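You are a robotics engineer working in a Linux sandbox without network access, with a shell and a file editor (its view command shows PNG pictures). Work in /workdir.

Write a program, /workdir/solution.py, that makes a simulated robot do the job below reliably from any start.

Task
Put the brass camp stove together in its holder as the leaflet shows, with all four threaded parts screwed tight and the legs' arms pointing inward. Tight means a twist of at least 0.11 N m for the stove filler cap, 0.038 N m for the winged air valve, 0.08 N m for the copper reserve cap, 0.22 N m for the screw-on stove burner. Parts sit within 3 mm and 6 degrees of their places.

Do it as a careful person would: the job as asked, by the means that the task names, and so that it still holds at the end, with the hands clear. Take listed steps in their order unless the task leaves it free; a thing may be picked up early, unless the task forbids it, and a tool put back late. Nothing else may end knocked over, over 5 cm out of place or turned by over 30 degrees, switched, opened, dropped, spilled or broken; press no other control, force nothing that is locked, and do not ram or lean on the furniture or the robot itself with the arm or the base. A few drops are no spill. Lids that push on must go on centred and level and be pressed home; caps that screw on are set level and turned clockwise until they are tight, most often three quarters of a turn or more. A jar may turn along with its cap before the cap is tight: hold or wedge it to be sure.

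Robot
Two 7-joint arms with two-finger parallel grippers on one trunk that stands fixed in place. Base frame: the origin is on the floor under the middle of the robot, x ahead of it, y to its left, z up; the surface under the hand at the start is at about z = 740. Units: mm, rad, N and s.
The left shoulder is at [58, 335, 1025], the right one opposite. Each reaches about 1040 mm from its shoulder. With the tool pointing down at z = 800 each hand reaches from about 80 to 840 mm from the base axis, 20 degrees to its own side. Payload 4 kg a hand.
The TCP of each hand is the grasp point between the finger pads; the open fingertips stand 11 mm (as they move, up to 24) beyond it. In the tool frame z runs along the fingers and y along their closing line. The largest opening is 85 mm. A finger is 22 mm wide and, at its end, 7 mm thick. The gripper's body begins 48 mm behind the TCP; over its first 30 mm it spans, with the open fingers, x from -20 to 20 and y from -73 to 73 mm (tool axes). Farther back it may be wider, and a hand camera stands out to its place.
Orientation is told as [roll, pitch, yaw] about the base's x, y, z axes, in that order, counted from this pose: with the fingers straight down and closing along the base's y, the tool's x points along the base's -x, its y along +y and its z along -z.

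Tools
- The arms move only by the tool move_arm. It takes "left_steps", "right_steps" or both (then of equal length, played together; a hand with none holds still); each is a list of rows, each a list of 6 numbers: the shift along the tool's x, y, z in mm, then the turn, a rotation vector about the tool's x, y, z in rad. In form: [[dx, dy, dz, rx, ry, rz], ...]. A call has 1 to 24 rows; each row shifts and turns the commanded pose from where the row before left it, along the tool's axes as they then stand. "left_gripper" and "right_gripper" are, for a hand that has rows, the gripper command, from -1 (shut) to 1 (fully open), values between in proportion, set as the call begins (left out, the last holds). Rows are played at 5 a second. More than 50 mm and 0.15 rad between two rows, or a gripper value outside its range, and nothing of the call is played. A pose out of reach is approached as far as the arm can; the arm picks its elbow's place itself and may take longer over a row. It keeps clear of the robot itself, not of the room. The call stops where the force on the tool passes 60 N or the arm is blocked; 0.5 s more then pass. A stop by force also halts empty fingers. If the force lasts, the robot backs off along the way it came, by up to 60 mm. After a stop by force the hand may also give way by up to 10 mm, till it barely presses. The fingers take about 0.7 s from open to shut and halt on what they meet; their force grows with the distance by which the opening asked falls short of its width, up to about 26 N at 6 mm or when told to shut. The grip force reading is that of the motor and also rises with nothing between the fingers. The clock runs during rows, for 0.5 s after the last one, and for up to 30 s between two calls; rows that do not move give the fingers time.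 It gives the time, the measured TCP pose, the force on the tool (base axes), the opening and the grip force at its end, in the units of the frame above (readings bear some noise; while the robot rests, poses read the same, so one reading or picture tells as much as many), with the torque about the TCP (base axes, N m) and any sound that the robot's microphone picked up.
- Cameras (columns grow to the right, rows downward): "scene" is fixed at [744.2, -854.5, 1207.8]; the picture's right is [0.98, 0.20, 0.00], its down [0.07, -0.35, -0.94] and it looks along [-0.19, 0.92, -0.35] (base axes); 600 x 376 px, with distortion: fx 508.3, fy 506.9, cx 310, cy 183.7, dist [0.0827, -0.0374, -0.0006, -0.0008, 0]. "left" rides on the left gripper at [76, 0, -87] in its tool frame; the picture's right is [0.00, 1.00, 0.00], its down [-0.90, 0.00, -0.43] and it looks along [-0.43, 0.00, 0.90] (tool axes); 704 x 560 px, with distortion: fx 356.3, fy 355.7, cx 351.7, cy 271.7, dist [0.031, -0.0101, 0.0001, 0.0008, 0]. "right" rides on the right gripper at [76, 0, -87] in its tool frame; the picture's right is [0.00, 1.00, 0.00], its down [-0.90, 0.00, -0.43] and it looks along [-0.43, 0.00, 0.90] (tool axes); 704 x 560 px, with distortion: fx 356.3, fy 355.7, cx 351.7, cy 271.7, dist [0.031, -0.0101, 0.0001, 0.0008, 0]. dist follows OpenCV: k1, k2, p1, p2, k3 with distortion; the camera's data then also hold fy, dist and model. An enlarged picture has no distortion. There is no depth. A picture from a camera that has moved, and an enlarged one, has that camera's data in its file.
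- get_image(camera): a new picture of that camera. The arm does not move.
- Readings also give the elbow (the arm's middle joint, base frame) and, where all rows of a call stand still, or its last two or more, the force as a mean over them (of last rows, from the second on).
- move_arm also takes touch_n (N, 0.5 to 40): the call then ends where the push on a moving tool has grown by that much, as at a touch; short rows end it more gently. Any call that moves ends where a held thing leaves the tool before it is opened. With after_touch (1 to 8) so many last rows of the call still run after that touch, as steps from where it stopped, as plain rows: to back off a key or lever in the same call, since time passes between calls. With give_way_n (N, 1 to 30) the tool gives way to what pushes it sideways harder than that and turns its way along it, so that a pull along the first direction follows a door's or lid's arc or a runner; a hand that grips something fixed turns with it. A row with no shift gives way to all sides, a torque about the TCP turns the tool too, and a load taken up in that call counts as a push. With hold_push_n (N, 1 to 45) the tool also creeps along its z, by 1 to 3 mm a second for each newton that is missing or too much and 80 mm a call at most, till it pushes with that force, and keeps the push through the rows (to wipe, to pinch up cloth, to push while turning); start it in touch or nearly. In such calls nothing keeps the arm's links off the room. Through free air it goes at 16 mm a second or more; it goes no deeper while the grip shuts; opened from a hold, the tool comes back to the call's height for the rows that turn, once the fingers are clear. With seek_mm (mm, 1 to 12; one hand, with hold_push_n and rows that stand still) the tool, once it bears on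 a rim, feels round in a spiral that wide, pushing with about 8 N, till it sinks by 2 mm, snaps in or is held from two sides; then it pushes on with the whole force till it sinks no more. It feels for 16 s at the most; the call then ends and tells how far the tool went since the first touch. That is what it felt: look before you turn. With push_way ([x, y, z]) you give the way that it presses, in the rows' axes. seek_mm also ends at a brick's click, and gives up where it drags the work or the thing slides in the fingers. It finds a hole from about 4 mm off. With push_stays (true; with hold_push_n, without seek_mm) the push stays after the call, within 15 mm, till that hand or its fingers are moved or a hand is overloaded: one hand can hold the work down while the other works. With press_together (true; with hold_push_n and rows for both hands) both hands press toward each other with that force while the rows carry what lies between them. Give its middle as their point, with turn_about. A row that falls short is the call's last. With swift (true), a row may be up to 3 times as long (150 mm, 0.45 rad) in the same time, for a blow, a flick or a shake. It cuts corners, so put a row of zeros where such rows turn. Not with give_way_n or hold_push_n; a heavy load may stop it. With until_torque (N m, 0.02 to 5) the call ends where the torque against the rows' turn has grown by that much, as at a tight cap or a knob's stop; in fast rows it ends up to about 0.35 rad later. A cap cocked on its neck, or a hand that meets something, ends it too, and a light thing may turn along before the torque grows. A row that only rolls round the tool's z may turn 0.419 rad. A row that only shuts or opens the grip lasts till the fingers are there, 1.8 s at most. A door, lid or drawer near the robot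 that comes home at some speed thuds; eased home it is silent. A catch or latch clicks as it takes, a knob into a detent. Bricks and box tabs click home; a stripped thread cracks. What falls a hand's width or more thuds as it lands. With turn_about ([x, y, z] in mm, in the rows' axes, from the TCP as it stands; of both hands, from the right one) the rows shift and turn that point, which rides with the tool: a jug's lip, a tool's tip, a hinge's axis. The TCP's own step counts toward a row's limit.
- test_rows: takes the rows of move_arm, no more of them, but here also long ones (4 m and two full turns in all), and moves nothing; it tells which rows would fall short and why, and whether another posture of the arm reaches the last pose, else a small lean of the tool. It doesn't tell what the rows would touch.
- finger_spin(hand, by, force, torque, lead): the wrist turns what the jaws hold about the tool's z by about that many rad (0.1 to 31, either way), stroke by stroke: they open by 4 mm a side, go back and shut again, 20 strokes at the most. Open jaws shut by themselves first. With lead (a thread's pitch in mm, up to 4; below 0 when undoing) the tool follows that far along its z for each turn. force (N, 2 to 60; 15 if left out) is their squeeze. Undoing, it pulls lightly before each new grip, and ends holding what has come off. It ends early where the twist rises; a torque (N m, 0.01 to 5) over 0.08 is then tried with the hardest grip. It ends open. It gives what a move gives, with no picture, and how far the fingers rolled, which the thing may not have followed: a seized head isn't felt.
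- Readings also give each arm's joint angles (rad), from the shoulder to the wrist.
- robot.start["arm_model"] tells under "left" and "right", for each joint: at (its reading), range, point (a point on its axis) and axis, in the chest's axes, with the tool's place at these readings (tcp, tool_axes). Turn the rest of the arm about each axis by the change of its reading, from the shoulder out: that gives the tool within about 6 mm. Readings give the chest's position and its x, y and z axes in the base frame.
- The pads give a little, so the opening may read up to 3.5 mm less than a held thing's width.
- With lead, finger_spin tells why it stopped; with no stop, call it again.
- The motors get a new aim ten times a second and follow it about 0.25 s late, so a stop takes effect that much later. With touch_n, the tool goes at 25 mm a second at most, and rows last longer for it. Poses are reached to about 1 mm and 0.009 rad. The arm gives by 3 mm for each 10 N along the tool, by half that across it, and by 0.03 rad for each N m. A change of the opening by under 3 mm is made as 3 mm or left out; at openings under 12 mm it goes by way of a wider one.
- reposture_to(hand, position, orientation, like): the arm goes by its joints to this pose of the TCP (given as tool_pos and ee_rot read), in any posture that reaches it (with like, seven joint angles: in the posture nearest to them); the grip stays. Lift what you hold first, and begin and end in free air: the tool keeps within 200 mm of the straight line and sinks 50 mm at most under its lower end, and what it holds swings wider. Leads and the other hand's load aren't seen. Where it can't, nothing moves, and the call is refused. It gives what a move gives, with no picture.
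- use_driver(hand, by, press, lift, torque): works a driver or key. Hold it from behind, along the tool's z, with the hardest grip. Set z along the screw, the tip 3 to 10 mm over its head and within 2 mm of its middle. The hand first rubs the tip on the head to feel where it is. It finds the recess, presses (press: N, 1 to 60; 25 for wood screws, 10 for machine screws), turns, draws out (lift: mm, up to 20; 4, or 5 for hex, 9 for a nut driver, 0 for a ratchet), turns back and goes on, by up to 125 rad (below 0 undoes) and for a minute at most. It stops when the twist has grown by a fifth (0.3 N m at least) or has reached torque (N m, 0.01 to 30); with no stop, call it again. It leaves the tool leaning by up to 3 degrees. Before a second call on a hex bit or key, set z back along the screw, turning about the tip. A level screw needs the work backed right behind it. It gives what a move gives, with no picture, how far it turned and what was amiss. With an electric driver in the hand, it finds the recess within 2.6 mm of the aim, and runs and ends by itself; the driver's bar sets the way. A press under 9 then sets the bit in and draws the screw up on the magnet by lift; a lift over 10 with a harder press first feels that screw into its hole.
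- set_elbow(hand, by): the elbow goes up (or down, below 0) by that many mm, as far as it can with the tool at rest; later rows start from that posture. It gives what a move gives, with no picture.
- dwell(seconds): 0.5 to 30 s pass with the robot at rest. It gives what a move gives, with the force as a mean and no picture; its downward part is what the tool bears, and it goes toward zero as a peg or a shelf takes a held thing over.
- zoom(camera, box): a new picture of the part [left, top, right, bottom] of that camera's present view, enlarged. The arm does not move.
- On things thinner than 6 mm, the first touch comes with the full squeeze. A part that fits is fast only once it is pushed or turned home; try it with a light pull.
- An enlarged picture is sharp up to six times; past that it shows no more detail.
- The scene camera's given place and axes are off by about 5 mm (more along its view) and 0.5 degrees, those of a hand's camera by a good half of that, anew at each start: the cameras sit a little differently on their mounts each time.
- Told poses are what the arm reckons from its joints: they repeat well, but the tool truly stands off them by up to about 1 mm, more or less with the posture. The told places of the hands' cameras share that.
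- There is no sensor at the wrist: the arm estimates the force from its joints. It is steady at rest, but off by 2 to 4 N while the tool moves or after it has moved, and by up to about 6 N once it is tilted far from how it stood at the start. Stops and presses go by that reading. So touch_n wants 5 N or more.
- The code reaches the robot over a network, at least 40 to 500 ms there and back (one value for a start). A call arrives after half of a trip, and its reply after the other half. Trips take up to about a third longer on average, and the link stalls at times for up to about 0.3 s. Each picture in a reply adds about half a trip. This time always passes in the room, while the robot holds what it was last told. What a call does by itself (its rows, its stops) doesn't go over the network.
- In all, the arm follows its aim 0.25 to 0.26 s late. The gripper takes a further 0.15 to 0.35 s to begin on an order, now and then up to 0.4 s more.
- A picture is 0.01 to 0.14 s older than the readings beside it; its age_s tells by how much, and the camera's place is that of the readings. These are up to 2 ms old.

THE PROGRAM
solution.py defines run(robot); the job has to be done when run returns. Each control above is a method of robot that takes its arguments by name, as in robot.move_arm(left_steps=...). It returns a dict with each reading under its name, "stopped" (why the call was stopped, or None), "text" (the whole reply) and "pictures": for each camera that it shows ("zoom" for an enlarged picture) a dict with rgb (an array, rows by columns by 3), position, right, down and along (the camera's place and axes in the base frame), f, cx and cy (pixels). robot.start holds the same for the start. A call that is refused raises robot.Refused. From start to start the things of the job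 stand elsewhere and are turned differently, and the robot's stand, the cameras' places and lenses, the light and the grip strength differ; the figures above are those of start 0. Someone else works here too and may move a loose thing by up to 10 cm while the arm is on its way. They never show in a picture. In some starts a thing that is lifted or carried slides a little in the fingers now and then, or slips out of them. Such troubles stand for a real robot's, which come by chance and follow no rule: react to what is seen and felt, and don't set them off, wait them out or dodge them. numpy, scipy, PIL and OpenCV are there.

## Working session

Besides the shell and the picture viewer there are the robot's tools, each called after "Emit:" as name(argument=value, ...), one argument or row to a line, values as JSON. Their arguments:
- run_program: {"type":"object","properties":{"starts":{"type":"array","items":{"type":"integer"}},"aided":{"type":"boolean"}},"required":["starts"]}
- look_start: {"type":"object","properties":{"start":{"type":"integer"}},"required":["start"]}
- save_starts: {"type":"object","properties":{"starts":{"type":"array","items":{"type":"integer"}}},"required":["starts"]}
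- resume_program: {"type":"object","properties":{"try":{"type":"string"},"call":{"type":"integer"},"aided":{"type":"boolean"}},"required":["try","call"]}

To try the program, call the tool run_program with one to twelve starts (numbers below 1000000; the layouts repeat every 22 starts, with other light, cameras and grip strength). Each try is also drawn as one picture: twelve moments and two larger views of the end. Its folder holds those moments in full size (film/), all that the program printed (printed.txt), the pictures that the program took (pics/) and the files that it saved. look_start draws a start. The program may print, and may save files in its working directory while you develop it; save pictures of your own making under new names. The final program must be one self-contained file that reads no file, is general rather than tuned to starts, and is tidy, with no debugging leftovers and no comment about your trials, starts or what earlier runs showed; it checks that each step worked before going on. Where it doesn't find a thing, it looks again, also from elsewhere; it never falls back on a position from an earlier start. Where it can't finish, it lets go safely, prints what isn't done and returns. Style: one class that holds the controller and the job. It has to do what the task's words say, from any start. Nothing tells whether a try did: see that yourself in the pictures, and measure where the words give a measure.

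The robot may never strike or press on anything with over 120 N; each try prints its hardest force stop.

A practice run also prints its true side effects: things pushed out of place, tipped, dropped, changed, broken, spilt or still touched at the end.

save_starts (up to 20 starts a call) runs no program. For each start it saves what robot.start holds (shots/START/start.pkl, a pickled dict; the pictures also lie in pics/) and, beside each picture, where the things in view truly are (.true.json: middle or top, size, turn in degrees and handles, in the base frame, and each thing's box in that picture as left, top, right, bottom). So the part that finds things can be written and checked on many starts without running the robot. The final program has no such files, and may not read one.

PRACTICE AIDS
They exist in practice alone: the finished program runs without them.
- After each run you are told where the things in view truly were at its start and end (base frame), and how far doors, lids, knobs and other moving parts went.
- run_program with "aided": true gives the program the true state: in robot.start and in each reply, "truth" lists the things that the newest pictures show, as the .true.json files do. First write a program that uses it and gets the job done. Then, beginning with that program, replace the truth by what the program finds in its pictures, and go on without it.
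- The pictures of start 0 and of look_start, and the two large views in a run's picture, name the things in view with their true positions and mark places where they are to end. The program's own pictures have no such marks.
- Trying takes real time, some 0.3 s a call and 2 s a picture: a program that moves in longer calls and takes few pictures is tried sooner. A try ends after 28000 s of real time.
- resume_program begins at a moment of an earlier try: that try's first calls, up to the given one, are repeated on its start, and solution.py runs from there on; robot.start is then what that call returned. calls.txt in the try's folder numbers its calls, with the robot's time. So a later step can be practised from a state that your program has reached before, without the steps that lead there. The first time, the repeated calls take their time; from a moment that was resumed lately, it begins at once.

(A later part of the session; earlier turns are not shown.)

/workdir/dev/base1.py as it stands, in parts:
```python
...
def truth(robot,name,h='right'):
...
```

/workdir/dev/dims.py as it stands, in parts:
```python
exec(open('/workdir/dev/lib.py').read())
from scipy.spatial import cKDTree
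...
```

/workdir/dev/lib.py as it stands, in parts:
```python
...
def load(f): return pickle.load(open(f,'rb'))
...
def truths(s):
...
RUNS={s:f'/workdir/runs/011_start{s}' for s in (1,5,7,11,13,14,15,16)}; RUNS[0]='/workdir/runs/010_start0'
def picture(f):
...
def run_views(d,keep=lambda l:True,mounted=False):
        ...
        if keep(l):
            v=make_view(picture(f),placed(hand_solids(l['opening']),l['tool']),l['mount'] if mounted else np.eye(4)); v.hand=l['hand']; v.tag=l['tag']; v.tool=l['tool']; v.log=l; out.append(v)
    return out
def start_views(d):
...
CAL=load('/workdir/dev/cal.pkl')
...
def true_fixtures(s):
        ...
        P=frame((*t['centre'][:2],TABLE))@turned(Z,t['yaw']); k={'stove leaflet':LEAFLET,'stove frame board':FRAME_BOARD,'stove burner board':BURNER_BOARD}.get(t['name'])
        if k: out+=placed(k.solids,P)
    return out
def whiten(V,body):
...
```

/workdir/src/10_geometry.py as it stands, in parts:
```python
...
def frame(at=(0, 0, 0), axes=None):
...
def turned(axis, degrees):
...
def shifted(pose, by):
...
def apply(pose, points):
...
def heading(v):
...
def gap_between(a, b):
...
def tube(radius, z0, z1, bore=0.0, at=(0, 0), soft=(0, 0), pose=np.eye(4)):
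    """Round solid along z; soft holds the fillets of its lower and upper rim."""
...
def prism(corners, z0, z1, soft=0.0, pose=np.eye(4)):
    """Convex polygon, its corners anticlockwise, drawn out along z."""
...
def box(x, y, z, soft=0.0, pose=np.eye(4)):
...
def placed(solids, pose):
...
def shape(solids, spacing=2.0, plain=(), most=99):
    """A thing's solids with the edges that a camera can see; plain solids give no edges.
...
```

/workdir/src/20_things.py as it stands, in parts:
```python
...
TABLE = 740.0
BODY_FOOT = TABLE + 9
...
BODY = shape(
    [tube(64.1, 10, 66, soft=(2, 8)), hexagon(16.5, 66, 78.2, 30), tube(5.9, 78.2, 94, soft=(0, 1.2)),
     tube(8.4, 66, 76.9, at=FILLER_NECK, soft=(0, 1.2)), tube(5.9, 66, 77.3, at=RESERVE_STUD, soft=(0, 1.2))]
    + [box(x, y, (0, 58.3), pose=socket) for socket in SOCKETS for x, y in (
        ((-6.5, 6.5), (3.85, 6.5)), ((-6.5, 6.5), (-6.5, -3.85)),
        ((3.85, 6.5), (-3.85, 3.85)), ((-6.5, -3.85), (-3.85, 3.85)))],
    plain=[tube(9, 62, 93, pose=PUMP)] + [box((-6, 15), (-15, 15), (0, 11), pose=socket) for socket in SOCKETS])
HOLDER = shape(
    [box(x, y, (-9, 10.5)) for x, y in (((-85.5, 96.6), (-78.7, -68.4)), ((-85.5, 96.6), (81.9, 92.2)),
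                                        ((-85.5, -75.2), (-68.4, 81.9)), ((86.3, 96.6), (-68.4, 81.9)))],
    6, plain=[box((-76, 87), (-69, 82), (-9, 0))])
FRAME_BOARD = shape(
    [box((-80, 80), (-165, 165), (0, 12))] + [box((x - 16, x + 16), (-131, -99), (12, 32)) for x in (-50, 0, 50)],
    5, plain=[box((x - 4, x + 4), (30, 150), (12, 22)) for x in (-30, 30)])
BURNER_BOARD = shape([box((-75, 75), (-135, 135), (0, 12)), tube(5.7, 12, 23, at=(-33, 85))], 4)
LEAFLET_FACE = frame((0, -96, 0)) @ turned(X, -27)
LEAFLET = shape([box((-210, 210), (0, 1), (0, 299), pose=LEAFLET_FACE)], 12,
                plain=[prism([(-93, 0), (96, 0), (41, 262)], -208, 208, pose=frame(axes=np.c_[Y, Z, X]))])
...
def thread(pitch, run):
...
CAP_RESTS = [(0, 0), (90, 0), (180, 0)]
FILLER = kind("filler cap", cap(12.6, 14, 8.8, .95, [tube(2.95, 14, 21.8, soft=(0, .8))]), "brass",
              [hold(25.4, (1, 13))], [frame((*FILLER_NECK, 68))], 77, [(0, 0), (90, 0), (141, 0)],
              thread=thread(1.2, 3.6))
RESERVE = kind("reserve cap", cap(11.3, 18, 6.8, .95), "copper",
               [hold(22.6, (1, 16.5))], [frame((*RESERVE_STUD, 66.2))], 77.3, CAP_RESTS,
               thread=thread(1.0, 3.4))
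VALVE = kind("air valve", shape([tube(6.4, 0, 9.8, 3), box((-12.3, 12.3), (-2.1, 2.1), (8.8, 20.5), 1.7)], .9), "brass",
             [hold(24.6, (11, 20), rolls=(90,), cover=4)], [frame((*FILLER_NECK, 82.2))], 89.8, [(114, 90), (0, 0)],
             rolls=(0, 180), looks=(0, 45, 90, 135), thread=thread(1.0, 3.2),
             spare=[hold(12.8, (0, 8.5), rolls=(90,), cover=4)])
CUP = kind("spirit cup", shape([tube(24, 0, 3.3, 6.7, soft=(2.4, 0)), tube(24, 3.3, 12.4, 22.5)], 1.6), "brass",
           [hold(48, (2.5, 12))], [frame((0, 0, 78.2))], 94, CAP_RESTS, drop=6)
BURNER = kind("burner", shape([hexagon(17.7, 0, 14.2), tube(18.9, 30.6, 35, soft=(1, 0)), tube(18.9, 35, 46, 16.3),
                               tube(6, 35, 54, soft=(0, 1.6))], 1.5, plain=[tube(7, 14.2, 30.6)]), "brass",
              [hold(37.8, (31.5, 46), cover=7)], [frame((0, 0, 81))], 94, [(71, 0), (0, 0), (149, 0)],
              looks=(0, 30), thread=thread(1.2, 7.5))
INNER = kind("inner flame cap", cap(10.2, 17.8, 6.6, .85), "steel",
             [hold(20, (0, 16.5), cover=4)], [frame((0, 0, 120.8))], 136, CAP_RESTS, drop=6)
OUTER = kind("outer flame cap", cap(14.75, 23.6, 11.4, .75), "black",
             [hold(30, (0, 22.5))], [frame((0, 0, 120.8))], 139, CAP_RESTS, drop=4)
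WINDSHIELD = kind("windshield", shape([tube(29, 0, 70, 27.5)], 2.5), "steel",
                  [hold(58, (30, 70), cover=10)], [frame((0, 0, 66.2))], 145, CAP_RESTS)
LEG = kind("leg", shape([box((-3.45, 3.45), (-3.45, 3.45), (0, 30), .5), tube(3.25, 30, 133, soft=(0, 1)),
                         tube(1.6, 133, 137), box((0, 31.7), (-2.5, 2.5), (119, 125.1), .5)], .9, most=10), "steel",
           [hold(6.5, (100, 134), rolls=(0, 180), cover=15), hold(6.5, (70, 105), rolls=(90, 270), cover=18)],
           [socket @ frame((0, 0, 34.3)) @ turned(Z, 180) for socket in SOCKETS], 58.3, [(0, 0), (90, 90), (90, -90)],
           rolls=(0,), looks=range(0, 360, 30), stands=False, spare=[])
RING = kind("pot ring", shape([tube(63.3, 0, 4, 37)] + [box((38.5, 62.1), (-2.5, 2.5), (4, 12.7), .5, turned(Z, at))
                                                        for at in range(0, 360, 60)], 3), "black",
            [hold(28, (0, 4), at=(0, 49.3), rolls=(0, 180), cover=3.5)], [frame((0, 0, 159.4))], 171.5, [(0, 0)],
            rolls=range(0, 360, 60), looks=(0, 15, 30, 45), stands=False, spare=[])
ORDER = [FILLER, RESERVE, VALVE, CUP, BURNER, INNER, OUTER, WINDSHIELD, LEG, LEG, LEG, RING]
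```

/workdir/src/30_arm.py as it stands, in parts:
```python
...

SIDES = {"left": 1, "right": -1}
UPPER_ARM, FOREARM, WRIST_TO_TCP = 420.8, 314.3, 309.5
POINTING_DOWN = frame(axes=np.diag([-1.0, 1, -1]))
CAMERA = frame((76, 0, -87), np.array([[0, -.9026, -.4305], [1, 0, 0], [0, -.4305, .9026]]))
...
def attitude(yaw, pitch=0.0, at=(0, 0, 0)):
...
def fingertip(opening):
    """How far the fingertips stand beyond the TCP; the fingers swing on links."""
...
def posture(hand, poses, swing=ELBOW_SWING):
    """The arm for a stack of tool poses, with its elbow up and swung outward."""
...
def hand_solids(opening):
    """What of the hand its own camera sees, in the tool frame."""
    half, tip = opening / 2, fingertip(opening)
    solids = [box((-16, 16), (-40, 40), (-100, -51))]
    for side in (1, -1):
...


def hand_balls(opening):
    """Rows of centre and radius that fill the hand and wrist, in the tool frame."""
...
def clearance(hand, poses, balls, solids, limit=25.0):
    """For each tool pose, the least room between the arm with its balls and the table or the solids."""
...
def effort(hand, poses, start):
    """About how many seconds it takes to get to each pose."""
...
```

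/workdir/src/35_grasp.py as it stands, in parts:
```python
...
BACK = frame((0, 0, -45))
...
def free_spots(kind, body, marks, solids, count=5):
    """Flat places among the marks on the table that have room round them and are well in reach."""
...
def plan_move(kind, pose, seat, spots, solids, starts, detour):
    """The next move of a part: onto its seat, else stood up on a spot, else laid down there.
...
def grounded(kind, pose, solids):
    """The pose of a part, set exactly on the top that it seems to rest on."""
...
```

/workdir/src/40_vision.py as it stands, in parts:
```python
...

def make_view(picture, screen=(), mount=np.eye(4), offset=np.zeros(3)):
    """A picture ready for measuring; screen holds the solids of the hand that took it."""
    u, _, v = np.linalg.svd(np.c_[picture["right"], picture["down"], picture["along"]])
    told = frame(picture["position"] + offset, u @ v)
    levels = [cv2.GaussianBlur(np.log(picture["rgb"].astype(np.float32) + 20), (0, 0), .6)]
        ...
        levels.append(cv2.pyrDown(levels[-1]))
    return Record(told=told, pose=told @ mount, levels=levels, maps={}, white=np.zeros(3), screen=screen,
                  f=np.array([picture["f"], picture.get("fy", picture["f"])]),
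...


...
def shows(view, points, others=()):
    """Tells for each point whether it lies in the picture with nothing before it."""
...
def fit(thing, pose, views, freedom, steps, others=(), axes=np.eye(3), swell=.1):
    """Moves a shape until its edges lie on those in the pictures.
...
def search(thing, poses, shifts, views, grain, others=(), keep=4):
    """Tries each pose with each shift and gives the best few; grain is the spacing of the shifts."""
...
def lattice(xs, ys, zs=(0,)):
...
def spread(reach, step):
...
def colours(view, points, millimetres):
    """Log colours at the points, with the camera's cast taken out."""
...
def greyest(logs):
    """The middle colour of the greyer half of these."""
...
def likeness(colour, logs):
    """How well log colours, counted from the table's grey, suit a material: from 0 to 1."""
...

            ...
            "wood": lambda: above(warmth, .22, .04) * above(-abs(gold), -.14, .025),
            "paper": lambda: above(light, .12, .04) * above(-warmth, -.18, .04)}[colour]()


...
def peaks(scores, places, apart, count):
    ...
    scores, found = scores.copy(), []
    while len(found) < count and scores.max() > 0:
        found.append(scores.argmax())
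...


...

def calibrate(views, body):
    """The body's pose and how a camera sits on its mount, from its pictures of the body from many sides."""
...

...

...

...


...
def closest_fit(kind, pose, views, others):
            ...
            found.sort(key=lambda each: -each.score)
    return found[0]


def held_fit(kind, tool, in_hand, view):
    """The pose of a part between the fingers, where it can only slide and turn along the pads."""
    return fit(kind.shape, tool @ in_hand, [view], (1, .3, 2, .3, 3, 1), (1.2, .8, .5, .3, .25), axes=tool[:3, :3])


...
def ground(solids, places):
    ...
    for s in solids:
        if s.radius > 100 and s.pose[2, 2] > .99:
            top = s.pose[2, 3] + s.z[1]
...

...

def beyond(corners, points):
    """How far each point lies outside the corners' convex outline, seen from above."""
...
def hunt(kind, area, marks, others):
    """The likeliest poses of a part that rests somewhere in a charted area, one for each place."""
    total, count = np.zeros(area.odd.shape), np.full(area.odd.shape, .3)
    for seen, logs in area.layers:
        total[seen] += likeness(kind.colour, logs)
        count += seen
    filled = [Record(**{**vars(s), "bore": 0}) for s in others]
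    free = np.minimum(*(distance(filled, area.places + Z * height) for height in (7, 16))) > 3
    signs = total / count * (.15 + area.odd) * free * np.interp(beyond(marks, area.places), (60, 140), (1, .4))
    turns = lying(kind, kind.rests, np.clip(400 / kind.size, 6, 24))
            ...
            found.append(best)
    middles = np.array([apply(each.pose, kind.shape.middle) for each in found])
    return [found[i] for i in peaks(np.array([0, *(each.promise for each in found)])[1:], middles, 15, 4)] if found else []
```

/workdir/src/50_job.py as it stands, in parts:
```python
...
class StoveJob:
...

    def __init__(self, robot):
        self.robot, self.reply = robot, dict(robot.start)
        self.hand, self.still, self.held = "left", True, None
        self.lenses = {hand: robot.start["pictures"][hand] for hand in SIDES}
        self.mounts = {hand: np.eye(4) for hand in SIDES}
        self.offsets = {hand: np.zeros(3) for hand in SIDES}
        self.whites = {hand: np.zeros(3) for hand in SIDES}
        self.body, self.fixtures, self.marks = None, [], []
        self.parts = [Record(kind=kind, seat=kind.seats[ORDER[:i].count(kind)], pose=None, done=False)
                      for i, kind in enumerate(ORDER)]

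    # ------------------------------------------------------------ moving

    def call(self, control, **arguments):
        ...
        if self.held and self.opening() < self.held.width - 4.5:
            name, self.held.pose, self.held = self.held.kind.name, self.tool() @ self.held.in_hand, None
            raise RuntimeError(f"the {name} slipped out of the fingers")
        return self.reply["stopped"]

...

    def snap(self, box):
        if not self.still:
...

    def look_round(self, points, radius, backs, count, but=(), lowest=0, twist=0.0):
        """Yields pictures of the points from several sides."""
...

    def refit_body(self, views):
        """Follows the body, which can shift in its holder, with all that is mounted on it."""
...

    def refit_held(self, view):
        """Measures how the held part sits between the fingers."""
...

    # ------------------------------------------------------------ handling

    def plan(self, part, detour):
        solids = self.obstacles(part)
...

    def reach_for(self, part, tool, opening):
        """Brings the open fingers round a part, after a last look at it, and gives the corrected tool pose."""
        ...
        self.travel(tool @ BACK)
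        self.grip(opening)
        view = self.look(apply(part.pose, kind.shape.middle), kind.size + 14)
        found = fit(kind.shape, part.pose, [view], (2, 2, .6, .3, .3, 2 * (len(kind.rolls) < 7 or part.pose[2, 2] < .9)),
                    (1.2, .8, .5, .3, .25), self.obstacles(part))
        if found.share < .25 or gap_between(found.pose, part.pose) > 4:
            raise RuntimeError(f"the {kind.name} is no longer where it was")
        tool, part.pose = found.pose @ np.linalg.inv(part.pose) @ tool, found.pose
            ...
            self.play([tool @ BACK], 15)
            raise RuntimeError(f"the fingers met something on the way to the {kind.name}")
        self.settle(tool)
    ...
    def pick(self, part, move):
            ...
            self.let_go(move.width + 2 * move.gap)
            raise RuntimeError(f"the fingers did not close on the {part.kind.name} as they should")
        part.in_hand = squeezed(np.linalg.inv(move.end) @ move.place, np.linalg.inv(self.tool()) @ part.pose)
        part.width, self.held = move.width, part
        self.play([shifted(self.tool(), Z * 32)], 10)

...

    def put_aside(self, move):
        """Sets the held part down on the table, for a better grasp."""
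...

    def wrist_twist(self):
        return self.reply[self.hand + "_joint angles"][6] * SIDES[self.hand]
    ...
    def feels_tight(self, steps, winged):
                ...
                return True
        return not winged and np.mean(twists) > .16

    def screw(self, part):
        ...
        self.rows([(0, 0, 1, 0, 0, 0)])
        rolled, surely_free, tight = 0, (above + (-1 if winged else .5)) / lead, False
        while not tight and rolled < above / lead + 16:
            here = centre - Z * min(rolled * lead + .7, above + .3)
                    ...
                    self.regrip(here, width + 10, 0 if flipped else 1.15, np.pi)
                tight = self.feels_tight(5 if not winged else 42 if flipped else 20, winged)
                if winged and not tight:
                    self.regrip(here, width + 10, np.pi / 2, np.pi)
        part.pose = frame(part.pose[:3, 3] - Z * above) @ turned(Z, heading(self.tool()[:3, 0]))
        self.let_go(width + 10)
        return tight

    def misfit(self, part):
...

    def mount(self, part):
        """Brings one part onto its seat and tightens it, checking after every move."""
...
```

View /tmp/a.png

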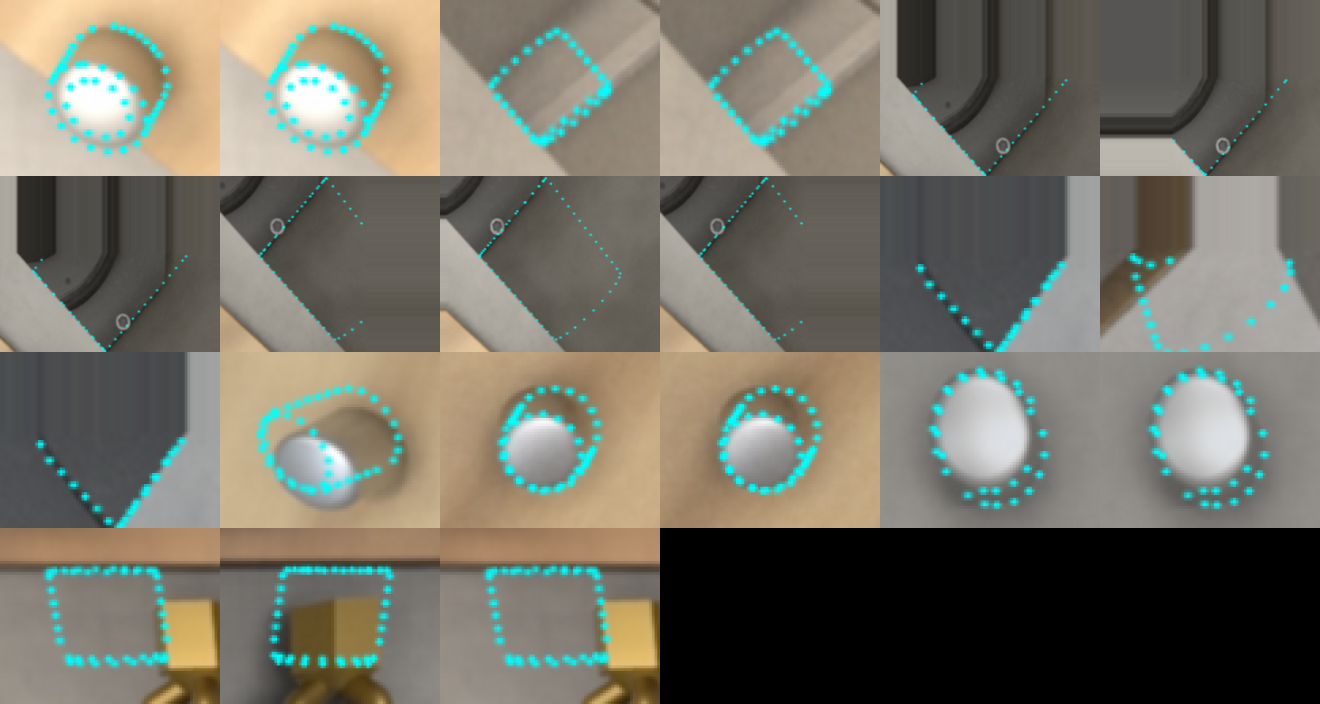

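```bash
cd /workdir; python3 - <<'E'
p='src/20_things.py'; s=open(p).read()
s=s.replace("[frame((0, 0, 66.2))], 145, CAP_RESTS)","[frame((0, 0, 66.2))], 145, [(0, 0), (15, 0), (90, 0)])")
s=s.replace("BURNER_BOARD = shape(","LEG_BLOCKS = [frame((x, -115, 12)) @ turned(Z, 90) for x in (-50, 0, 50)]\nBURNER_BOARD = shape(")
s=s.replace('''BURNER_BOARD = shape([box((-75, 75), (-135, 135), (0, 12)), tube(5.7, 12, 23, at=(-33, 85))], 4)''','''BURNER_BOARD = shape([box((-75, 75), (-135, 135), (0, 12))], 4)
PEG = shape([tube(5.7, 12, 23, at=(-33, 85))], 1.5)''')
s=s.replace("HOLDER = shape(","STOVE = shape(BODY.solids[:17] + HOLDER.solids[:4], 4)\nHOLDER = shape(") if False else s
s=s.replace("FRAME_BOARD = shape(","BODY_IN_HOLDER = Record(**{**vars(shape(BODY.solids[:17] + HOLDER.solids[:4], 4)), \"core\": BODY.core})\nFRAME_BOARD = shape(",1)
open(p,'w').write(s)

p='src/30_arm.py'; s=open(p).read()
s=s.replace('''    """What of the hand its own camera sees, in the tool frame."""''','''    """What of the hand can hide things from a camera, in the tool frame."""''')
s=s.replace("solids = [box((-16, 16), (-40, 40), (-100, -51))]","solids = [box((-16, 16), (-40, 40), (-100, -51)), tube(45, -330, -100)]")
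open(p,'w').write(s)

p='src/40_vision.py'; s=open(p).read()
s=s.replace('''            "paper": lambda:''','''            "green": lambda: above(-red, .15, .03),
            "paper": lambda:''')
s=s.replace('''    return found[0]


def held_fit(kind, tool, in_hand, view):
    """The pose of a part between the fingers, where it can only slide and turn along the pads."""
    return fit(kind.shape, tool @ in_hand, [view], (1, .3, 2, .3, 3, 1), (1.2, .8, .5, .3, .25), axes=tool[:3, :3])
''','''    if kind is WINDSHIELD:
        found[0].pose = max((found[0].pose, found[0].pose @ frame((0, 0, 70)) @ turned(X, 180)),
                            key=lambda each: holes_below(each, views, others))
    return found[0]


def holes_below(pose, views, others):
    """How much the windshield's wall looks perforated near its lower end."""
    round_wall = np.array([turned(Z, at)[:3, 0] for at in range(0, 360, 3)])
    changes = [0.0]
    for view, radius, height in itertools.product(views, (27.2, 29.3), (9, 11, 16, 18)):
        points = apply(pose, round_wall * radius + Z * height)
        seen = shows(view, points, [*others, *placed(WINDSHIELD.shape.solids, pose)])
        light = colours(view, points, .5).mean(1)
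        changes += list(abs(light - np.roll(light, 2))[seen & np.roll(seen, 2)])
    return np.percentile(changes, 85)


def held_fit(kind, tool, in_hand, views, others):
    """The pose of a part between the fingers, where it can only slide and turn along the pads."""
    fine = fit(kind.shape, tool @ in_hand, views, (1, .3, 2, .5, 3, 1), (1.2, .8, .5, .3, .25), others, tool[:3, :3])
    poses = [tool @ turned(Y, pivot) @ in_hand for pivot in spread(24, min(6, 200 / kind.size))]
    shifts = lattice(spread(10, 2), [0], spread(14, 2)) @ tool[:3, :3].T
    slid = [fit(kind.shape, each.pose, views, (3, .3, 3, .5, 5, 1), (1.5, 1, .6, .3, .25), others, tool[:3, :3])
            for each in search(kind.shape, poses, shifts, views, 2, others, 2)]
    best = max(slid, key=lambda each: each.surplus)
    return best if best.share > max(1.15 * fine.share, .33) and best.surplus > fine.surplus else fine
''')
s=s.replace('''def beyond(corners''','''def coloured(area, colour):
    """How well each cell of a chart shows a material."""
    total, count = np.zeros(area.odd.shape), np.full(area.odd.shape, .3)
    for seen, logs in area.layers:
        total[seen] += likeness(colour, logs)
        count += seen
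    return total / count


def heaps(area):
    """Solids round the heaps of green cloth in a charted area."""
    cloth = cv2.morphologyEx((coloured(area, "green") > .55).astype(np.uint8), cv2.MORPH_OPEN, np.ones((5, 5)))
    count, labels = cv2.connectedComponents(cloth)
    patches = [area.places[labels == label, :2] for label in range(1, count)]
    return [prism(cells[spatial.ConvexHull(cells).vertices], TABLE, TABLE + 130) for cells in patches if len(cells) > 200]


def beyond(corners''')
s=s.replace('''    total, count = np.zeros(area.odd.shape), np.full(area.odd.shape, .3)
    for seen, logs in area.layers:
        total[seen] += likeness(kind.colour, logs)
        count += seen
    filled''','''    filled''')
s=s.replace("signs = total / count * (.15 + area.odd) * free * np.interp(beyond(marks, area.places), (60, 140), (1, .4))",
"near_kit = np.interp(beyond(marks, area.places), (60, 140), (1, .4))\n    signs = coloured(area, kind.colour) * (.15 + area.odd) * free * near_kit")
s=s.replace('''    middles = np.array([apply(each.pose, kind.shape.middle) for each in found])
    return [found[i] for i in peaks(np.array([0, *(each.promise for each in found)])[1:], middles, 15, 4)] if found else []
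''','''    middles = np.array([apply(each.pose, kind.shape.middle) for each in found])
    return [found[at] for at in peaks(np.array([each.promise for each in found]), middles, 15, 4)]
''')
s=s.replace("while len(found) < count and scores.max() > 0:","while len(found) < count and scores.max(initial=0) > 0:")
s=s.replace("if s.radius > 100 and s.pose[2, 2] > .99:","if s.radius > 100 and s.pose[2, 2] > .99 and s.z[1] - s.z[0] < 20:")
open(p,'w').write(s)

p='src/50_job.py'; s=open(p).read()
def swap(start, end, new):
    global s
    a=s.index(start); b=s.index(end,a) if end else len(s); s=s[:a]+new+s[b:]
swap("    def __init__","    # ------------------------------------------------------------ moving",'''    def __init__(self, robot):
        self.robot, self.reply = robot, dict(robot.start)
        self.hand, self.still, self.held, self.taken_at = "left", True, None, None
        self.lenses = {camera: make_view(robot.start["pictures"][camera]) for camera in CAMERAS}
        self.mounts = {camera: np.eye(4) for camera in CAMERAS}
        self.offsets = {camera: np.zeros(3) for camera in CAMERAS}
        self.whites = {camera: np.zeros(3) for camera in CAMERAS}
        self.body, self.fixtures, self.marks = None, [], np.zeros((0, 3))
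        self.parts = [Record(kind=kind, seat=kind.seats[ORDER[:i].count(kind)], pose=None, last=None, leads=[],
                             done=False) for i, kind in enumerate(ORDER)]

''')
s=s.replace('''            name, self.held.pose, self.held = self.held.kind.name, self.tool() @ self.held.in_hand, None
            raise RuntimeError(f"the {name} slipped out of the fingers")
''','''            part, self.held = self.held, None
            part.pose, part.last = None, self.tool()[:3, 3]
            raise RuntimeError("it slipped in the fingers")
''')
swap("    def snap(","    def look_round",'''    def snap(self, camera, box):
        if not self.still:
            self.call("dwell", seconds=.5)
        self.call("zoom", camera=camera, box=[int(round(v)) for v in box])
        view = make_view(self.reply["pictures"]["zoom"], placed(hand_solids(self.opening()), self.tool()))
        view.camera = camera
        return self.corrected(view)

    def corrected(self, view):
        """The picture with what has been learnt about its camera applied."""
        view.pose = shifted(view.told, self.offsets[view.camera]) @ self.mounts[view.camera]
        view.white = self.whites[view.camera]
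        return view

    def look(self, point, radius, camera=None):
        """An enlarged picture of what lies within radius of the point, by the working hand or another camera."""
        camera = camera or self.hand
        lens = self.lenses[camera]
        eye = (self.tool() @ CAMERA if camera == self.hand else lens.told) @ self.mounts[camera]
        p = apply(np.linalg.inv(eye), point)
        half = lens.size * np.clip(radius * lens.f[0] / max(p[2], 50) / lens.size[1], 1 / 12, 1 / 2)
        corner = np.clip(p[:2] / max(p[2], 50) * lens.f + lens.centre - half, 0, lens.size - 2 * half)
        return self.snap(camera, [*corner, *(corner + 2 * half)])

    def side_view(self, pose, kind):
        """The scene camera's picture of the stove and of a part on or over it."""
        top = max(apply(pose, kind.shape.points)[:, 2].max(), self.body[2, 3] + 100)
        return self.look((*self.body[:2, 3], (top + self.body[2, 3]) / 2 + 10), (top - self.body[2, 3]) / 2 + 25, "scene")

''')
swap("    def calibrate(","    def refit_body",'''    def overview(self, hand):
        """Pictures of the whole table from well above all that stands on it."""
        self.use(hand)
        width, height = self.lenses[hand].size
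        for x, pitch in ((350, 0), (560, 0), (700, -18)):
            self.travel(attitude(0, pitch, (x, 10 + 160 * SIDES[hand], 1060)))
            for left in (0, .43):
                yield self.snap(hand, [left * width, 0, (left + .57) * width, .57 * height])

    def scan(self, middles):
        """Pictures of the table round each of these places, from two or three sides."""
        for middle in middles:
            self.use(self.handiest(middle))
            yield from self.look_round(middle + lattice((-80, 0, 80), (-80, 0, 80), [15]), 170, (190, 250, 310),
                                       2 if len(middles) > 1 else 3, lowest=925)

    def calibrate(self, hand):
        """Learns from the stove's body how this hand's camera sits, and tells where this hand finds the body."""
        self.use(hand)
        points = apply(self.body, [(0, 0, 100), (30, 0, 80), (-30, 0, 80)])
        views = list(self.look_round(points, 105, (110, 170, 260), 4, lowest=925, twist=.8))
        body = self.body
        for _ in range(2):
            body, self.mounts[hand] = calibrate(views, body)
        if fit(BODY, body, views, (1, 1, 1, .2, .2, 1), (.8, .5)).share < .3:
            raise LookupError("the stove's body was not found")
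        return body

    def calibrate_scene(self):
        view = self.look(self.body[:3, 3] + Z * 45, 90, "scene")
        seen = search(BODY_IN_HOLDER, [self.body], lattice(spread(30, 2), spread(30, 2)) @ view.pose[:3, :3].T, [view], 2)
        seen = fit(BODY, seen[0].pose, [view], (6, 6, 6, .4, .4, .4), (2, 1.5, 1, .7, .5, .4))
        self.mounts["scene"] = np.linalg.inv(view.told) @ self.body @ np.linalg.inv(seen.pose) @ view.told

    def survey_stove(self):
        """Finds the stove's body and the leaflet, calibrates the cameras and gives the pictures from above."""
        for view in self.lenses.values():
            view.white = greyest(view.levels[3].reshape(-1, 3))
        views = [view for hand in SIDES for view in self.overview(hand)]
        for view in views:
            view.white = self.lenses[view.camera].white
        every = [*self.lenses.values(), *views]
        self.body = find_large(BODY_IN_HOLDER, "brass", BODY_FOOT, every)[0].pose
        ring = np.array([apply(self.body @ turned(Z, at), (radius, 0, -9))
                         for radius in (130, 160, 190) for at in range(0, 360, 6)])
        for camera, lens in self.lenses.items():
            own = [lens, *(view for view in views if view.camera == camera)]
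            greys = [colours(view, ring, 2)[shows(view, ring, self.obstacles())] + view.white for view in own]
            self.whites[camera] = lens.white = greyest(np.vstack(greys))
        every = [*self.lenses.values(), *map(self.corrected, views)]
        leaflet = find_large(LEAFLET, "paper", TABLE, every, self.obstacles(), 6)[0].pose
        self.fixtures = [s for x, y in ((8, -8), (-8, -8)) for s in placed(LEAFLET.solids, leaflet @ frame((x, y, 0)))]
        self.fixtures += placed(HOLDER.solids, self.body)
        bodies = {hand: self.calibrate(hand) for hand in reversed(SIDES)}
        self.body, self.offsets["right"] = bodies["left"], (bodies["left"] - bodies["right"])[:3, 3]
        self.fixtures[-len(HOLDER.solids):] = placed(HOLDER.solids, self.body)
        self.marks = apply(self.body, HOLDER.points)
        self.calibrate_scene()
        return [self.corrected(view) for view in views]

    def survey(self):
        """Finds the stove, what stands round it and all the loose parts."""
        views = self.survey_stove()
        rack = find_large(FRAME_BOARD, "wood", TABLE, views, self.obstacles())[0].pose
        self.fixtures += placed(FRAME_BOARD.solids, rack)
        board = find_large(BURNER_BOARD, "wood", TABLE, views, self.obstacles())[0].pose
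        pegs = [fit(PEG, board @ turned(Z, way), views, (2, 2, 0, 0, 0, 0), (1.5, 1, .6)) for way in (0, 180)]
        self.fixtures += placed(BURNER_BOARD.solids, board)
        self.fixtures += [s for peg in pegs if peg.share > .6 * max(each.share for each in pegs)
                          for s in placed(PEG.solids, peg.pose)]
        self.marks = np.vstack([self.marks, apply(rack, FRAME_BOARD.points), apply(board, BURNER_BOARD.points)])
        area = chart(views, self.body[:3, 3], 470, self.obstacles())
        self.fixtures += heaps(area)
        for part, block in zip([part for part in self.parts if part.kind is LEG], LEG_BLOCKS):
            part.pose = rack @ block
        doubtful = []
        for kind in (RING, BURNER, CUP, FILLER, RESERVE, VALVE, OUTER, WINDSHIELD, INNER):
            part, found = self.parts[ORDER.index(kind)], hunt(kind, area, self.marks, self.obstacles())
            part.pose, *part.leads = [each.pose for each in found] or [None]
            if not found or (len(found) > 1 and found[1].promise > .75 * found[0].promise):
                doubtful.append(part)
        for part in doubtful:
            self.locate(part)

    def handiest(self, point):
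        """The hand that gets at a point best; the working one keeps the turn unless the other is much better."""
        def ease(hand):
            room = posture(hand, attitude(0, 0, point + Z * 60)[None]).span_room[0]
            return min(room, .7) + .45 * (hand == self.hand)
        return max(SIDES, key=ease)

    def inspect(self, part, pose):
        """Looks closely at where a part should be and gives the best fit of it there."""
        kind, middle = part.kind, apply(pose, part.kind.shape.middle)
        self.use(self.handiest(middle))
        points = middle + lattice((-.4, .4), (-.4, .4), [.2]) * kind.size
        views, others, found = [], self.obstacles(part), Record(pose=pose, score=0)
        for view in self.look_round(points, kind.size + 22, (kind.size + 85, kind.size + 140), 3, [part]):
            views.append(view)
            if len(views) > 1:
                found = closest_fit(kind, pose, views, others)
                if found.score > .48:
                    break
        if found.score > .3 and gap_between(found.pose, self.body @ part.seat) < 25:
            views.append(self.side_view(found.pose, kind))
            part.pose = found.pose = fit(kind.shape, found.pose, views, (1, 1, 2, 2, 2, 2), (1, .6, .4, .3), others).pose
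            self.refit_body(views)
        return found

    def guesses(self, part):
        """Yields poses in which a part may be: where it was, then what new pictures near and far suggest."""
        if part.pose is not None:
            part.last = part.pose[:3, 3]
            yield part.pose
        elif part.last is not None and np.linalg.norm((part.last - self.body[:3, 3])[:2]) < 110:
            yield self.body @ part.seat
        while part.leads:
            yield part.leads.pop(0)
        everywhere = apply(self.body, lattice((-200, 20, 240), (-150, 90)))
        for middles, reach in ([] if part.last is None else [([part.last], 200)]) + [(everywhere, 470)]:
            middles = ground([], np.array(middles))
            area = chart(list(self.scan(middles)), middles.mean(0), reach, self.obstacles(part))
            yield from (each.pose for each in hunt(part.kind, area, self.marks, self.obstacles(part)))

    def locate(self, part):
        """Finds out exactly how a part lies."""
        fits = []
        for pose in self.guesses(part):
            part.pose = pose
            fits.append(self.inspect(part, pose))
            if fits[-1].score > .4:
                break
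        best = max(fits, key=lambda each: each.score, default=None)
        if best is None or best.score < .3:
            part.pose = None
            raise LookupError(f"the {part.kind.name} was not found")
        part.pose, part.leads = best.pose, []

''')
swap("    def refit_held(","    # ------------------------------------------------------------ handling",'''    def refit_held(self, views):
        """Measures how the held part sits between the fingers."""
        part, tool = self.held, self.tool()
        found = held_fit(part.kind, tool, part.in_hand, views, self.obstacles())
        if found.share > .25:
            part.in_hand = np.linalg.inv(tool) @ found.pose
        return found

''')
swap("    def plan(","    def reach_for",'''    def plan(self, part, detour, grudges):
        solids = self.obstacles(part)
        spots = free_spots(part.kind, self.body, self.marks, solids)
        starts = {hand: (self.tool(), grudges[hand]) if hand == self.hand
                  else (attitude(0, 0, part.pose[:3, 3] + Z * 100), grudges[hand] + 8) for hand in SIDES}
        move = plan_move(part.kind, grounded(part.kind, part.pose, self.fixtures), self.body @ part.seat, spots,
                         solids, starts, detour)
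        if move is None:
            raise RuntimeError("there is no way to take hold of it")
        return move

''')
s=s.replace('f"the {kind.name} is no longer where it was"','"it is no longer where it was"').replace('f"the fingers met something on the way to the {kind.name}"','"the fingers met something on the way to it"').replace('f"the fingers did not close on the {part.kind.name} as they should"','"the fingers did not close on it as they should"')
s=s.replace("        part.width, self.held = move.width, part\n","        part.width, self.held, self.taken_at = move.width, part, self.tool()\n")
s=s.replace("        self.grip(opening)\n        self.play([self.tool() @ BACK], 15)\n","        self.grip(opening)\n        self.taken_at = None\n        self.play([self.tool() @ BACK], 15)\n")
swap("    def put_aside(","    def wrist_twist",'''    def checked(self, tool, least=-.7):
        """The tool pose, if the hand has room there."""
        if clearance(self.hand, tool[None], hand_balls(self.opening()), self.obstacles())[0] < least:
            raise RuntimeError("the hand has no room the way it holds it")
        return tool

    def set_down(self, tool, opening):
        """Lowers what the fingers hold until it rests, about at this tool pose, and lets go."""
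        self.travel(shifted(tool, Z * 25))
        if not self.play([shifted(tool, Z * 5)], 10, touch_n=7):
            self.play([shifted(tool, -Z * 4)], .8, touch_n=5)
        self.let_go(opening)

    def put_aside(self, move):
        """Sets the held part down on the table, for a better grasp."""
        kind = self.held.kind
        self.travel(shifted(self.holding(move, move.place), Z * 25))
        self.refit_held([self.look(apply(self.tool() @ self.held.in_hand, kind.shape.middle), kind.size + 18)])
        self.set_down(self.checked(self.holding(move, move.place)), move.width + 2 * move.gap)

    def put_on(self, move):
        """Sets the held part on its seat; where it catches on the rim, it feels round for the way in."""
        part, kind = self.held, self.held.kind
        on_body = np.linalg.inv(self.body) @ move.place
        for seek in (3, 4, 6):
            self.travel(shifted(self.holding(move, self.body @ on_body), Z * move.goal.rise))
            pose = self.tool() @ part.in_hand
            views = [self.look((2 * apply(pose, kind.shape.middle) + self.body[:3, 3] + Z * 66) / 3, 75),
                     self.side_view(pose, kind)]
            self.refit_held(views)
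            self.refit_body(views)
            tool = self.checked(self.holding(move, self.body @ on_body))
            above = shifted(tool, Z * (kind.mouth + 3 - on_body[2, 3]))
            if not self.play([above], 10, touch_n=7):
                self.settle(above)
                self.play([shifted(tool, -Z * 3)], 2 if move.goal.rise < 40 else 4, touch_n=5)
            if self.tool()[2, 3] - tool[2, 3] > 2.2:
                self.rows(np.zeros((3, 6)), hold_push_n=8, seek_mm=seek, push_way=(-self.tool()[2, :3]).tolist())
                x, y, z = (self.tool() - tool)[:3, 3]
                tool = shifted(tool, np.array([x, y, 0]) / max(np.hypot(x, y), 1))
                self.play([shifted(tool, Z * (z + .5))], 2)
                self.play([shifted(tool, -Z * 3)], 2, touch_n=5)
            if self.tool()[2, 3] - tool[2, 3] < 3:
                return self.let_go(move.width + 2 * move.gap)
            self.play([shifted(self.tool(), Z * (above[2, 3] + 5 - self.tool()[2, 3]))], 4)
        raise RuntimeError("it does not go onto its seat")

    def straighten(self, part):
        """Pinches the arm of a leg that stands in its socket, which turns it inward, and presses the leg home."""
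        self.use(self.handiest(part.pose[:3, 3]))
        seat = self.body @ part.seat
        above = max(self.misfit(part)[1], 0)
        middle = apply(seat, (19, 0, 115 + above + fingertip(5)))
        tools = np.array([attitude(heading(seat[:3, 0]) + way, 0, middle) for way in (0, 180)])
        tool = tools[np.argmin(effort(self.hand, tools, self.tool()) + 99 * (posture(self.hand, tools).slack < .03))]
        self.grip(28)
        self.travel(tool @ BACK)
        self.play([tool], 5, touch_n=7)
        self.settle(tool)
        self.grip(0)
        self.play([shifted(tool, -Z * (above + 1))], 1.5, touch_n=5)
        self.let_go(24)

''')
s=s.replace("return not winged and np.mean(twists) > .16","return not winged and max(twists) > .18")
s=s.replace("rolled, surely_free, tight = 0, (above + (-1 if winged else .5)) / lead, False\n        while not tight and rolled","rolled, surely_free, doubt = 0, (above + (-1 if winged else .5)) / lead, 1 if winged else 2\n        while doubt and rolled")
s=s.replace('''                tight = self.feels_tight(5 if not winged else 42 if flipped else 20, winged)
                if winged and not tight:''','''                doubt -= self.feels_tight(4 if not winged else 42 if flipped else 20, winged)
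                if winged and doubt:''')
s=s.replace("        self.let_go(width + 10)\n        return tight\n","        self.let_go(width + 10)\n        return not doubt\n")
swap("    def mount(",None,'''    def seated(self, part):
        aside, above, tilt, turn = self.misfit(part)
        return aside < 2.6 and abs(above) < 2.5 and tilt < 5 and turn < 4.5

    def recover(self):
        """After a setback: sets down what is still between the fingers and draws the hand clear."""
        if self.taken_at is not None and self.opening() > 2:
            try:
                self.set_down(self.taken_at, self.opening() + 10)
            except RuntimeError:
                if self.opening() > 2:
                    self.play([shifted(self.tool(), -Z * (self.tool()[2, 3] - TABLE))], 5, touch_n=5)
        if self.held or self.opening() < 2 or self.reply[self.hand + "_grasp_force"] > 8:
            self.let_go(self.opening() + 12)
        self.taken_at = None

    def mount(self, part):
        """Brings one part onto its seat and tightens it, with a look at it after every move."""
        kind, stood, screwed, grudges = part.kind, 0, 0, dict.fromkeys(SIDES, 0)
        for _ in range(14):
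            try:
                self.locate(part)
                aside, above, tilt, _ = self.misfit(part)
                if (screwed > 1 and above < 1.3) if kind.thread else self.seated(part):
                    part.done = True
                    return
                if screwed > 4:
                    break
                if kind.thread and (screwed or aside < 2.8 and above < kind.thread.run + 2.5 and tilt < 6):
                    screwed += 1 + self.screw(part)
                elif kind is LEG and aside < 6 and above < 18 and tilt < 8:
                    self.straighten(part)
                else:
                    move = self.plan(part, 18 * (1 + 2 * stood), grudges)
                    self.pick(part, move)
                    stood += not move.goal.final and move.place[2, 2] > .9
                    (self.put_on if move.goal.final else self.put_aside)(move)
            except RuntimeError as setback:
                print(f"Setback with the {kind.name}: {setback}.")
                grudges[self.hand] += 6
                self.recover()
        raise LookupError(f"the {kind.name} could not be brought onto its seat")

    def review(self):
        """Looks over the finished stove and notes any outer part that has left its seat."""
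        self.use(self.handiest(self.body[:3, 3]))
        points = apply(self.body, lattice((-50, 50), (-50, 50), [175]))
        views = list(self.look_round(points, 125, (150, 210), 2)) + [self.side_view(self.parts[-1].pose, RING)]
        self.refit_body(views)
        for part in self.parts:
            if part.kind in (WINDSHIELD, LEG, RING):
                found = fit(part.kind.shape, part.pose, views, (2, 2, 2, 2, 2, 3), (1.5, 1, .6, .4), self.obstacles(part))
                part.pose = found.pose
                part.done = found.share > .2 and self.seated(part)

    def withdraw(self):
        """Lets go of everything and parks both arms."""
        try:
            self.recover()
            for hand in SIDES:
                self.use(hand)
        except RuntimeError as setback:
            print(f"The arms could not be parked: {setback}.")

    def run(self):
        try:
            self.survey()
            for part in self.parts:
                self.mount(part)
            self.review()
        except (LookupError, RuntimeError) as trouble:
            print(f"Stopped: {trouble}.")
        self.withdraw()
        missing = [part.kind.name for part in self.parts if not part.done]
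        print("Not done: " + ", ".join(missing) + "." if missing else "The stove is put together.")


def run(robot):
    StoveJob(robot).run()
''')
open(p,'w').write(s)

p='src/30_arm.py'; s=open(p).read()
s=s.replace('''SIDES = {"left": 1, "right": -1}\n''','''SIDES = {"left": 1, "right": -1}\nCAMERAS = (*SIDES, "scene")\n''')
open(p,'w').write(s)
p='src/40_vision.py'; s=open(p).read()
s=s.replace("def make_view(picture, screen=(), mount=np.eye(4), offset=np.zeros(3)):","def make_view(picture, screen=()):").replace('picture["position"] + offset','picture["position"]').replace("pose=told @ mount,","pose=told,")
s=s.replace("screen holds the solids of the hand that took it.","screen holds the solids of the hand that may be in it.")
open(p,'w').write(s)

p='dev/lib.py'; s=open(p).read()
s=s.replace("""v=make_view(picture(f),placed(hand_solids(l['opening']),l['tool']),l['mount'] if mounted else np.eye(4)); v.hand=l['hand'];""","""v=make_view(picture(f),placed(hand_solids(l['opening']),l['tool'])); v.camera=v.hand=l.get('camera',l['hand'])
            if mounted: v.pose=shifted(v.told,l['offset'])@l['mount']; v.white=l['white']
           """)
s=s.replace("        if k: out+=placed(k.solids,P)","        if k: out+=placed(k.solids+(PEG.solids if k is BURNER_BOARD else []),P)")
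open(p,'w').write(s)
E
cat > /tmp/t15.py <<'E'
exec(open('/workdir/dev/lib.py').read())
def err(f,P,per=360): return f"{(f.pose-P)[:2,3].round()} {(heading(f.pose[:3,0])-heading(P[:3,0])+per/2)%per-per/2:.0f} {f.score:.2f}"
def nxt(F,per=360): return f"/{([f.score for f in F if gap_between(f.pose,F[0].pose)>20 or 10<(heading(f.pose[:3,0])-heading(F[0].pose[:3,0]))%per<per-10]+[0])[0]:.2f}"
for s in map(int,sys.argv[1:]):
    d=RUNS[s]; T={t['name']:t for t in truths(s)+load(d+'/truth.pkl')}; S=start_views(d); t0=time.time(); print(s,end=' ')
    P=lambda n: frame(T[n]['centre'])@turned(Z,T[n]['yaw'])
    for v,h in zip(S,('scene','left','right')): v.hand=h; v.white=greyest(v.levels[3].reshape(-1,3))
    V=run_views(d,lambda l:l['tag']=='over')
    for v in V: v.white=S[1+(v.hand=='right')].white
    F=find_large(BODY_IN_HOLDER,'brass',BODY_FOOT,S+V); print('body',err(F[0],CAL[s][0]),nxt(F),end=' | ')
    whiten(V+S,F[0].pose); O=placed(BODY.solids,F[0].pose)
    F=find_large(LEAFLET,'paper',TABLE,S+V,O,6); print('leaf',err(F[0],P('stove leaflet')),nxt(F),end=' | '); O+=placed(LEAFLET.solids,F[0].pose)+placed(HOLDER.solids,CAL[s][0])
    for v in V: v.pose=v.told@CAL[s][1][v.hand]
    F=find_large(FRAME_BOARD,'wood',TABLE,V,O); print('rack',err(F[0],P('stove frame board')),nxt(F),end=' | '); O+=placed(FRAME_BOARD.solids,F[0].pose)
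    F=find_large(BURNER_BOARD,'wood',TABLE,V,O); print('board',err(F[0],P('stove burner board'),180),nxt(F,180),end=' | ')
    print([round(fit(PEG,P('stove burner board')@frame((0,0,-11))@turned(Z,w),V,(2,2,0,0,0,0),(1.5,1,.6)).share,2) for w in (0,180)],[(h.pose[:2,3].round(),round(h.radius)) for h in heaps(chart(V,CAL[s][0][:3,3],470,O))],f'{time.time()-t0:.0f}s')
E
export OMP_NUM_THREADS=1 OPENBLAS_NUM_THREADS=1; python3 /tmp/t15.py 0 1 5 7 11 > /tmp/o1 2>&1 & python3 /tmp/t15.py 13 14 15 16 > /tmp/o2 2>&1; wait; cat /tmp/o1 /tmp/o2
```

```text
0 body [-2.  2.] 0 0.57 /0.43 | leaf [-1.  2.] -1 0.35 /0.26 | rack [0. 0.] -0 0.59 /0.51 | board [0. 0.] 0 0.72 /0.50 | [0.77, 0.04] [(array([1021.,  -48.]), 132)] 62s
1 body [0. 0.] -0 0.58 /0.44 | leaf [1. 2.] -0 0.39 /0.29 | rack [2. 0.] 1 0.56 /0.50 | board [2. 1.] -0 0.52 /0.37 | [0.52, 0.08] [(array([994.,   8.]), 135)] 59s
5 body [-1.  1.] 0 0.43 /0.35 | leaf [-0. -1.] -1 0.33 /0.26 | rack [-1. -1.] -1 0.55 /0.43 | board [-0. -0.] 0 0.74 /0.50 | [0.68, 0.05] [(array([ 729., -364.]), 142)] 58s
7 body [-4. -3.] 0 0.46 /0.36 | leaf [-4. -1.] -1 0.31 /0.25 | rack [-0. -1.] -0 0.53 /0.49 | board [-0. -1.] 0 0.71 /0.51 | [0.59, 0.07] [] 55s
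11 body [-2.  3.] -0 0.50 /0.33 | leaf [-1.  4.] 0 0.34 /0.26 | rack [-1. -0.] 1 0.48 /0.41 | board [-4. -0.] -0 0.46 /0.27 | [0.52, 0.05] [] 53s
13 body [-1.  0.] 0 0.55 /0.41 | leaf [1. 0.] -1 0.44 /0.28 | rack [-1. -1.] 0 0.56 /0.48 | board [0. 0.] 0 0.63 /0.40 | [0.64, 0.06] [(array([989.,   3.]), 133)] 62s
14 body [ 2. -2.] -0 0.49 /0.37 | leaf [ 3. -2.] -1 0.35 /0.27 | rack [-0.  0.] -0 0.61 /0.53 | board [0. 0.] -0 0.70 /0.50 | [0.78, 0.03] [(array([1023., -110.]), 122)] 60s
15 body [-5.  1.] -1 0.41 /0.32 | leaf [-1. -1.] -0 0.29 /0.25 | rack [-1. -1.] -0 0.57 /0.51 | board [-0. -0.] 0 0.60 /0.40 | [0.5, 0.03] [(array([1041.,  -14.]), 101)] 59s
16 body [1. 1.] 0 0.52 /0.38 | leaf [2. 3.] -0 0.44 /0.36 | rack [-0. -1.] 0 0.61 /0.51 | board [ 0. -0.] -0 0.74 /0.00 | [0.72, 0.06] [(array([987., -42.]), 125), (array([1009.,   93.]), 41)] 57s
```

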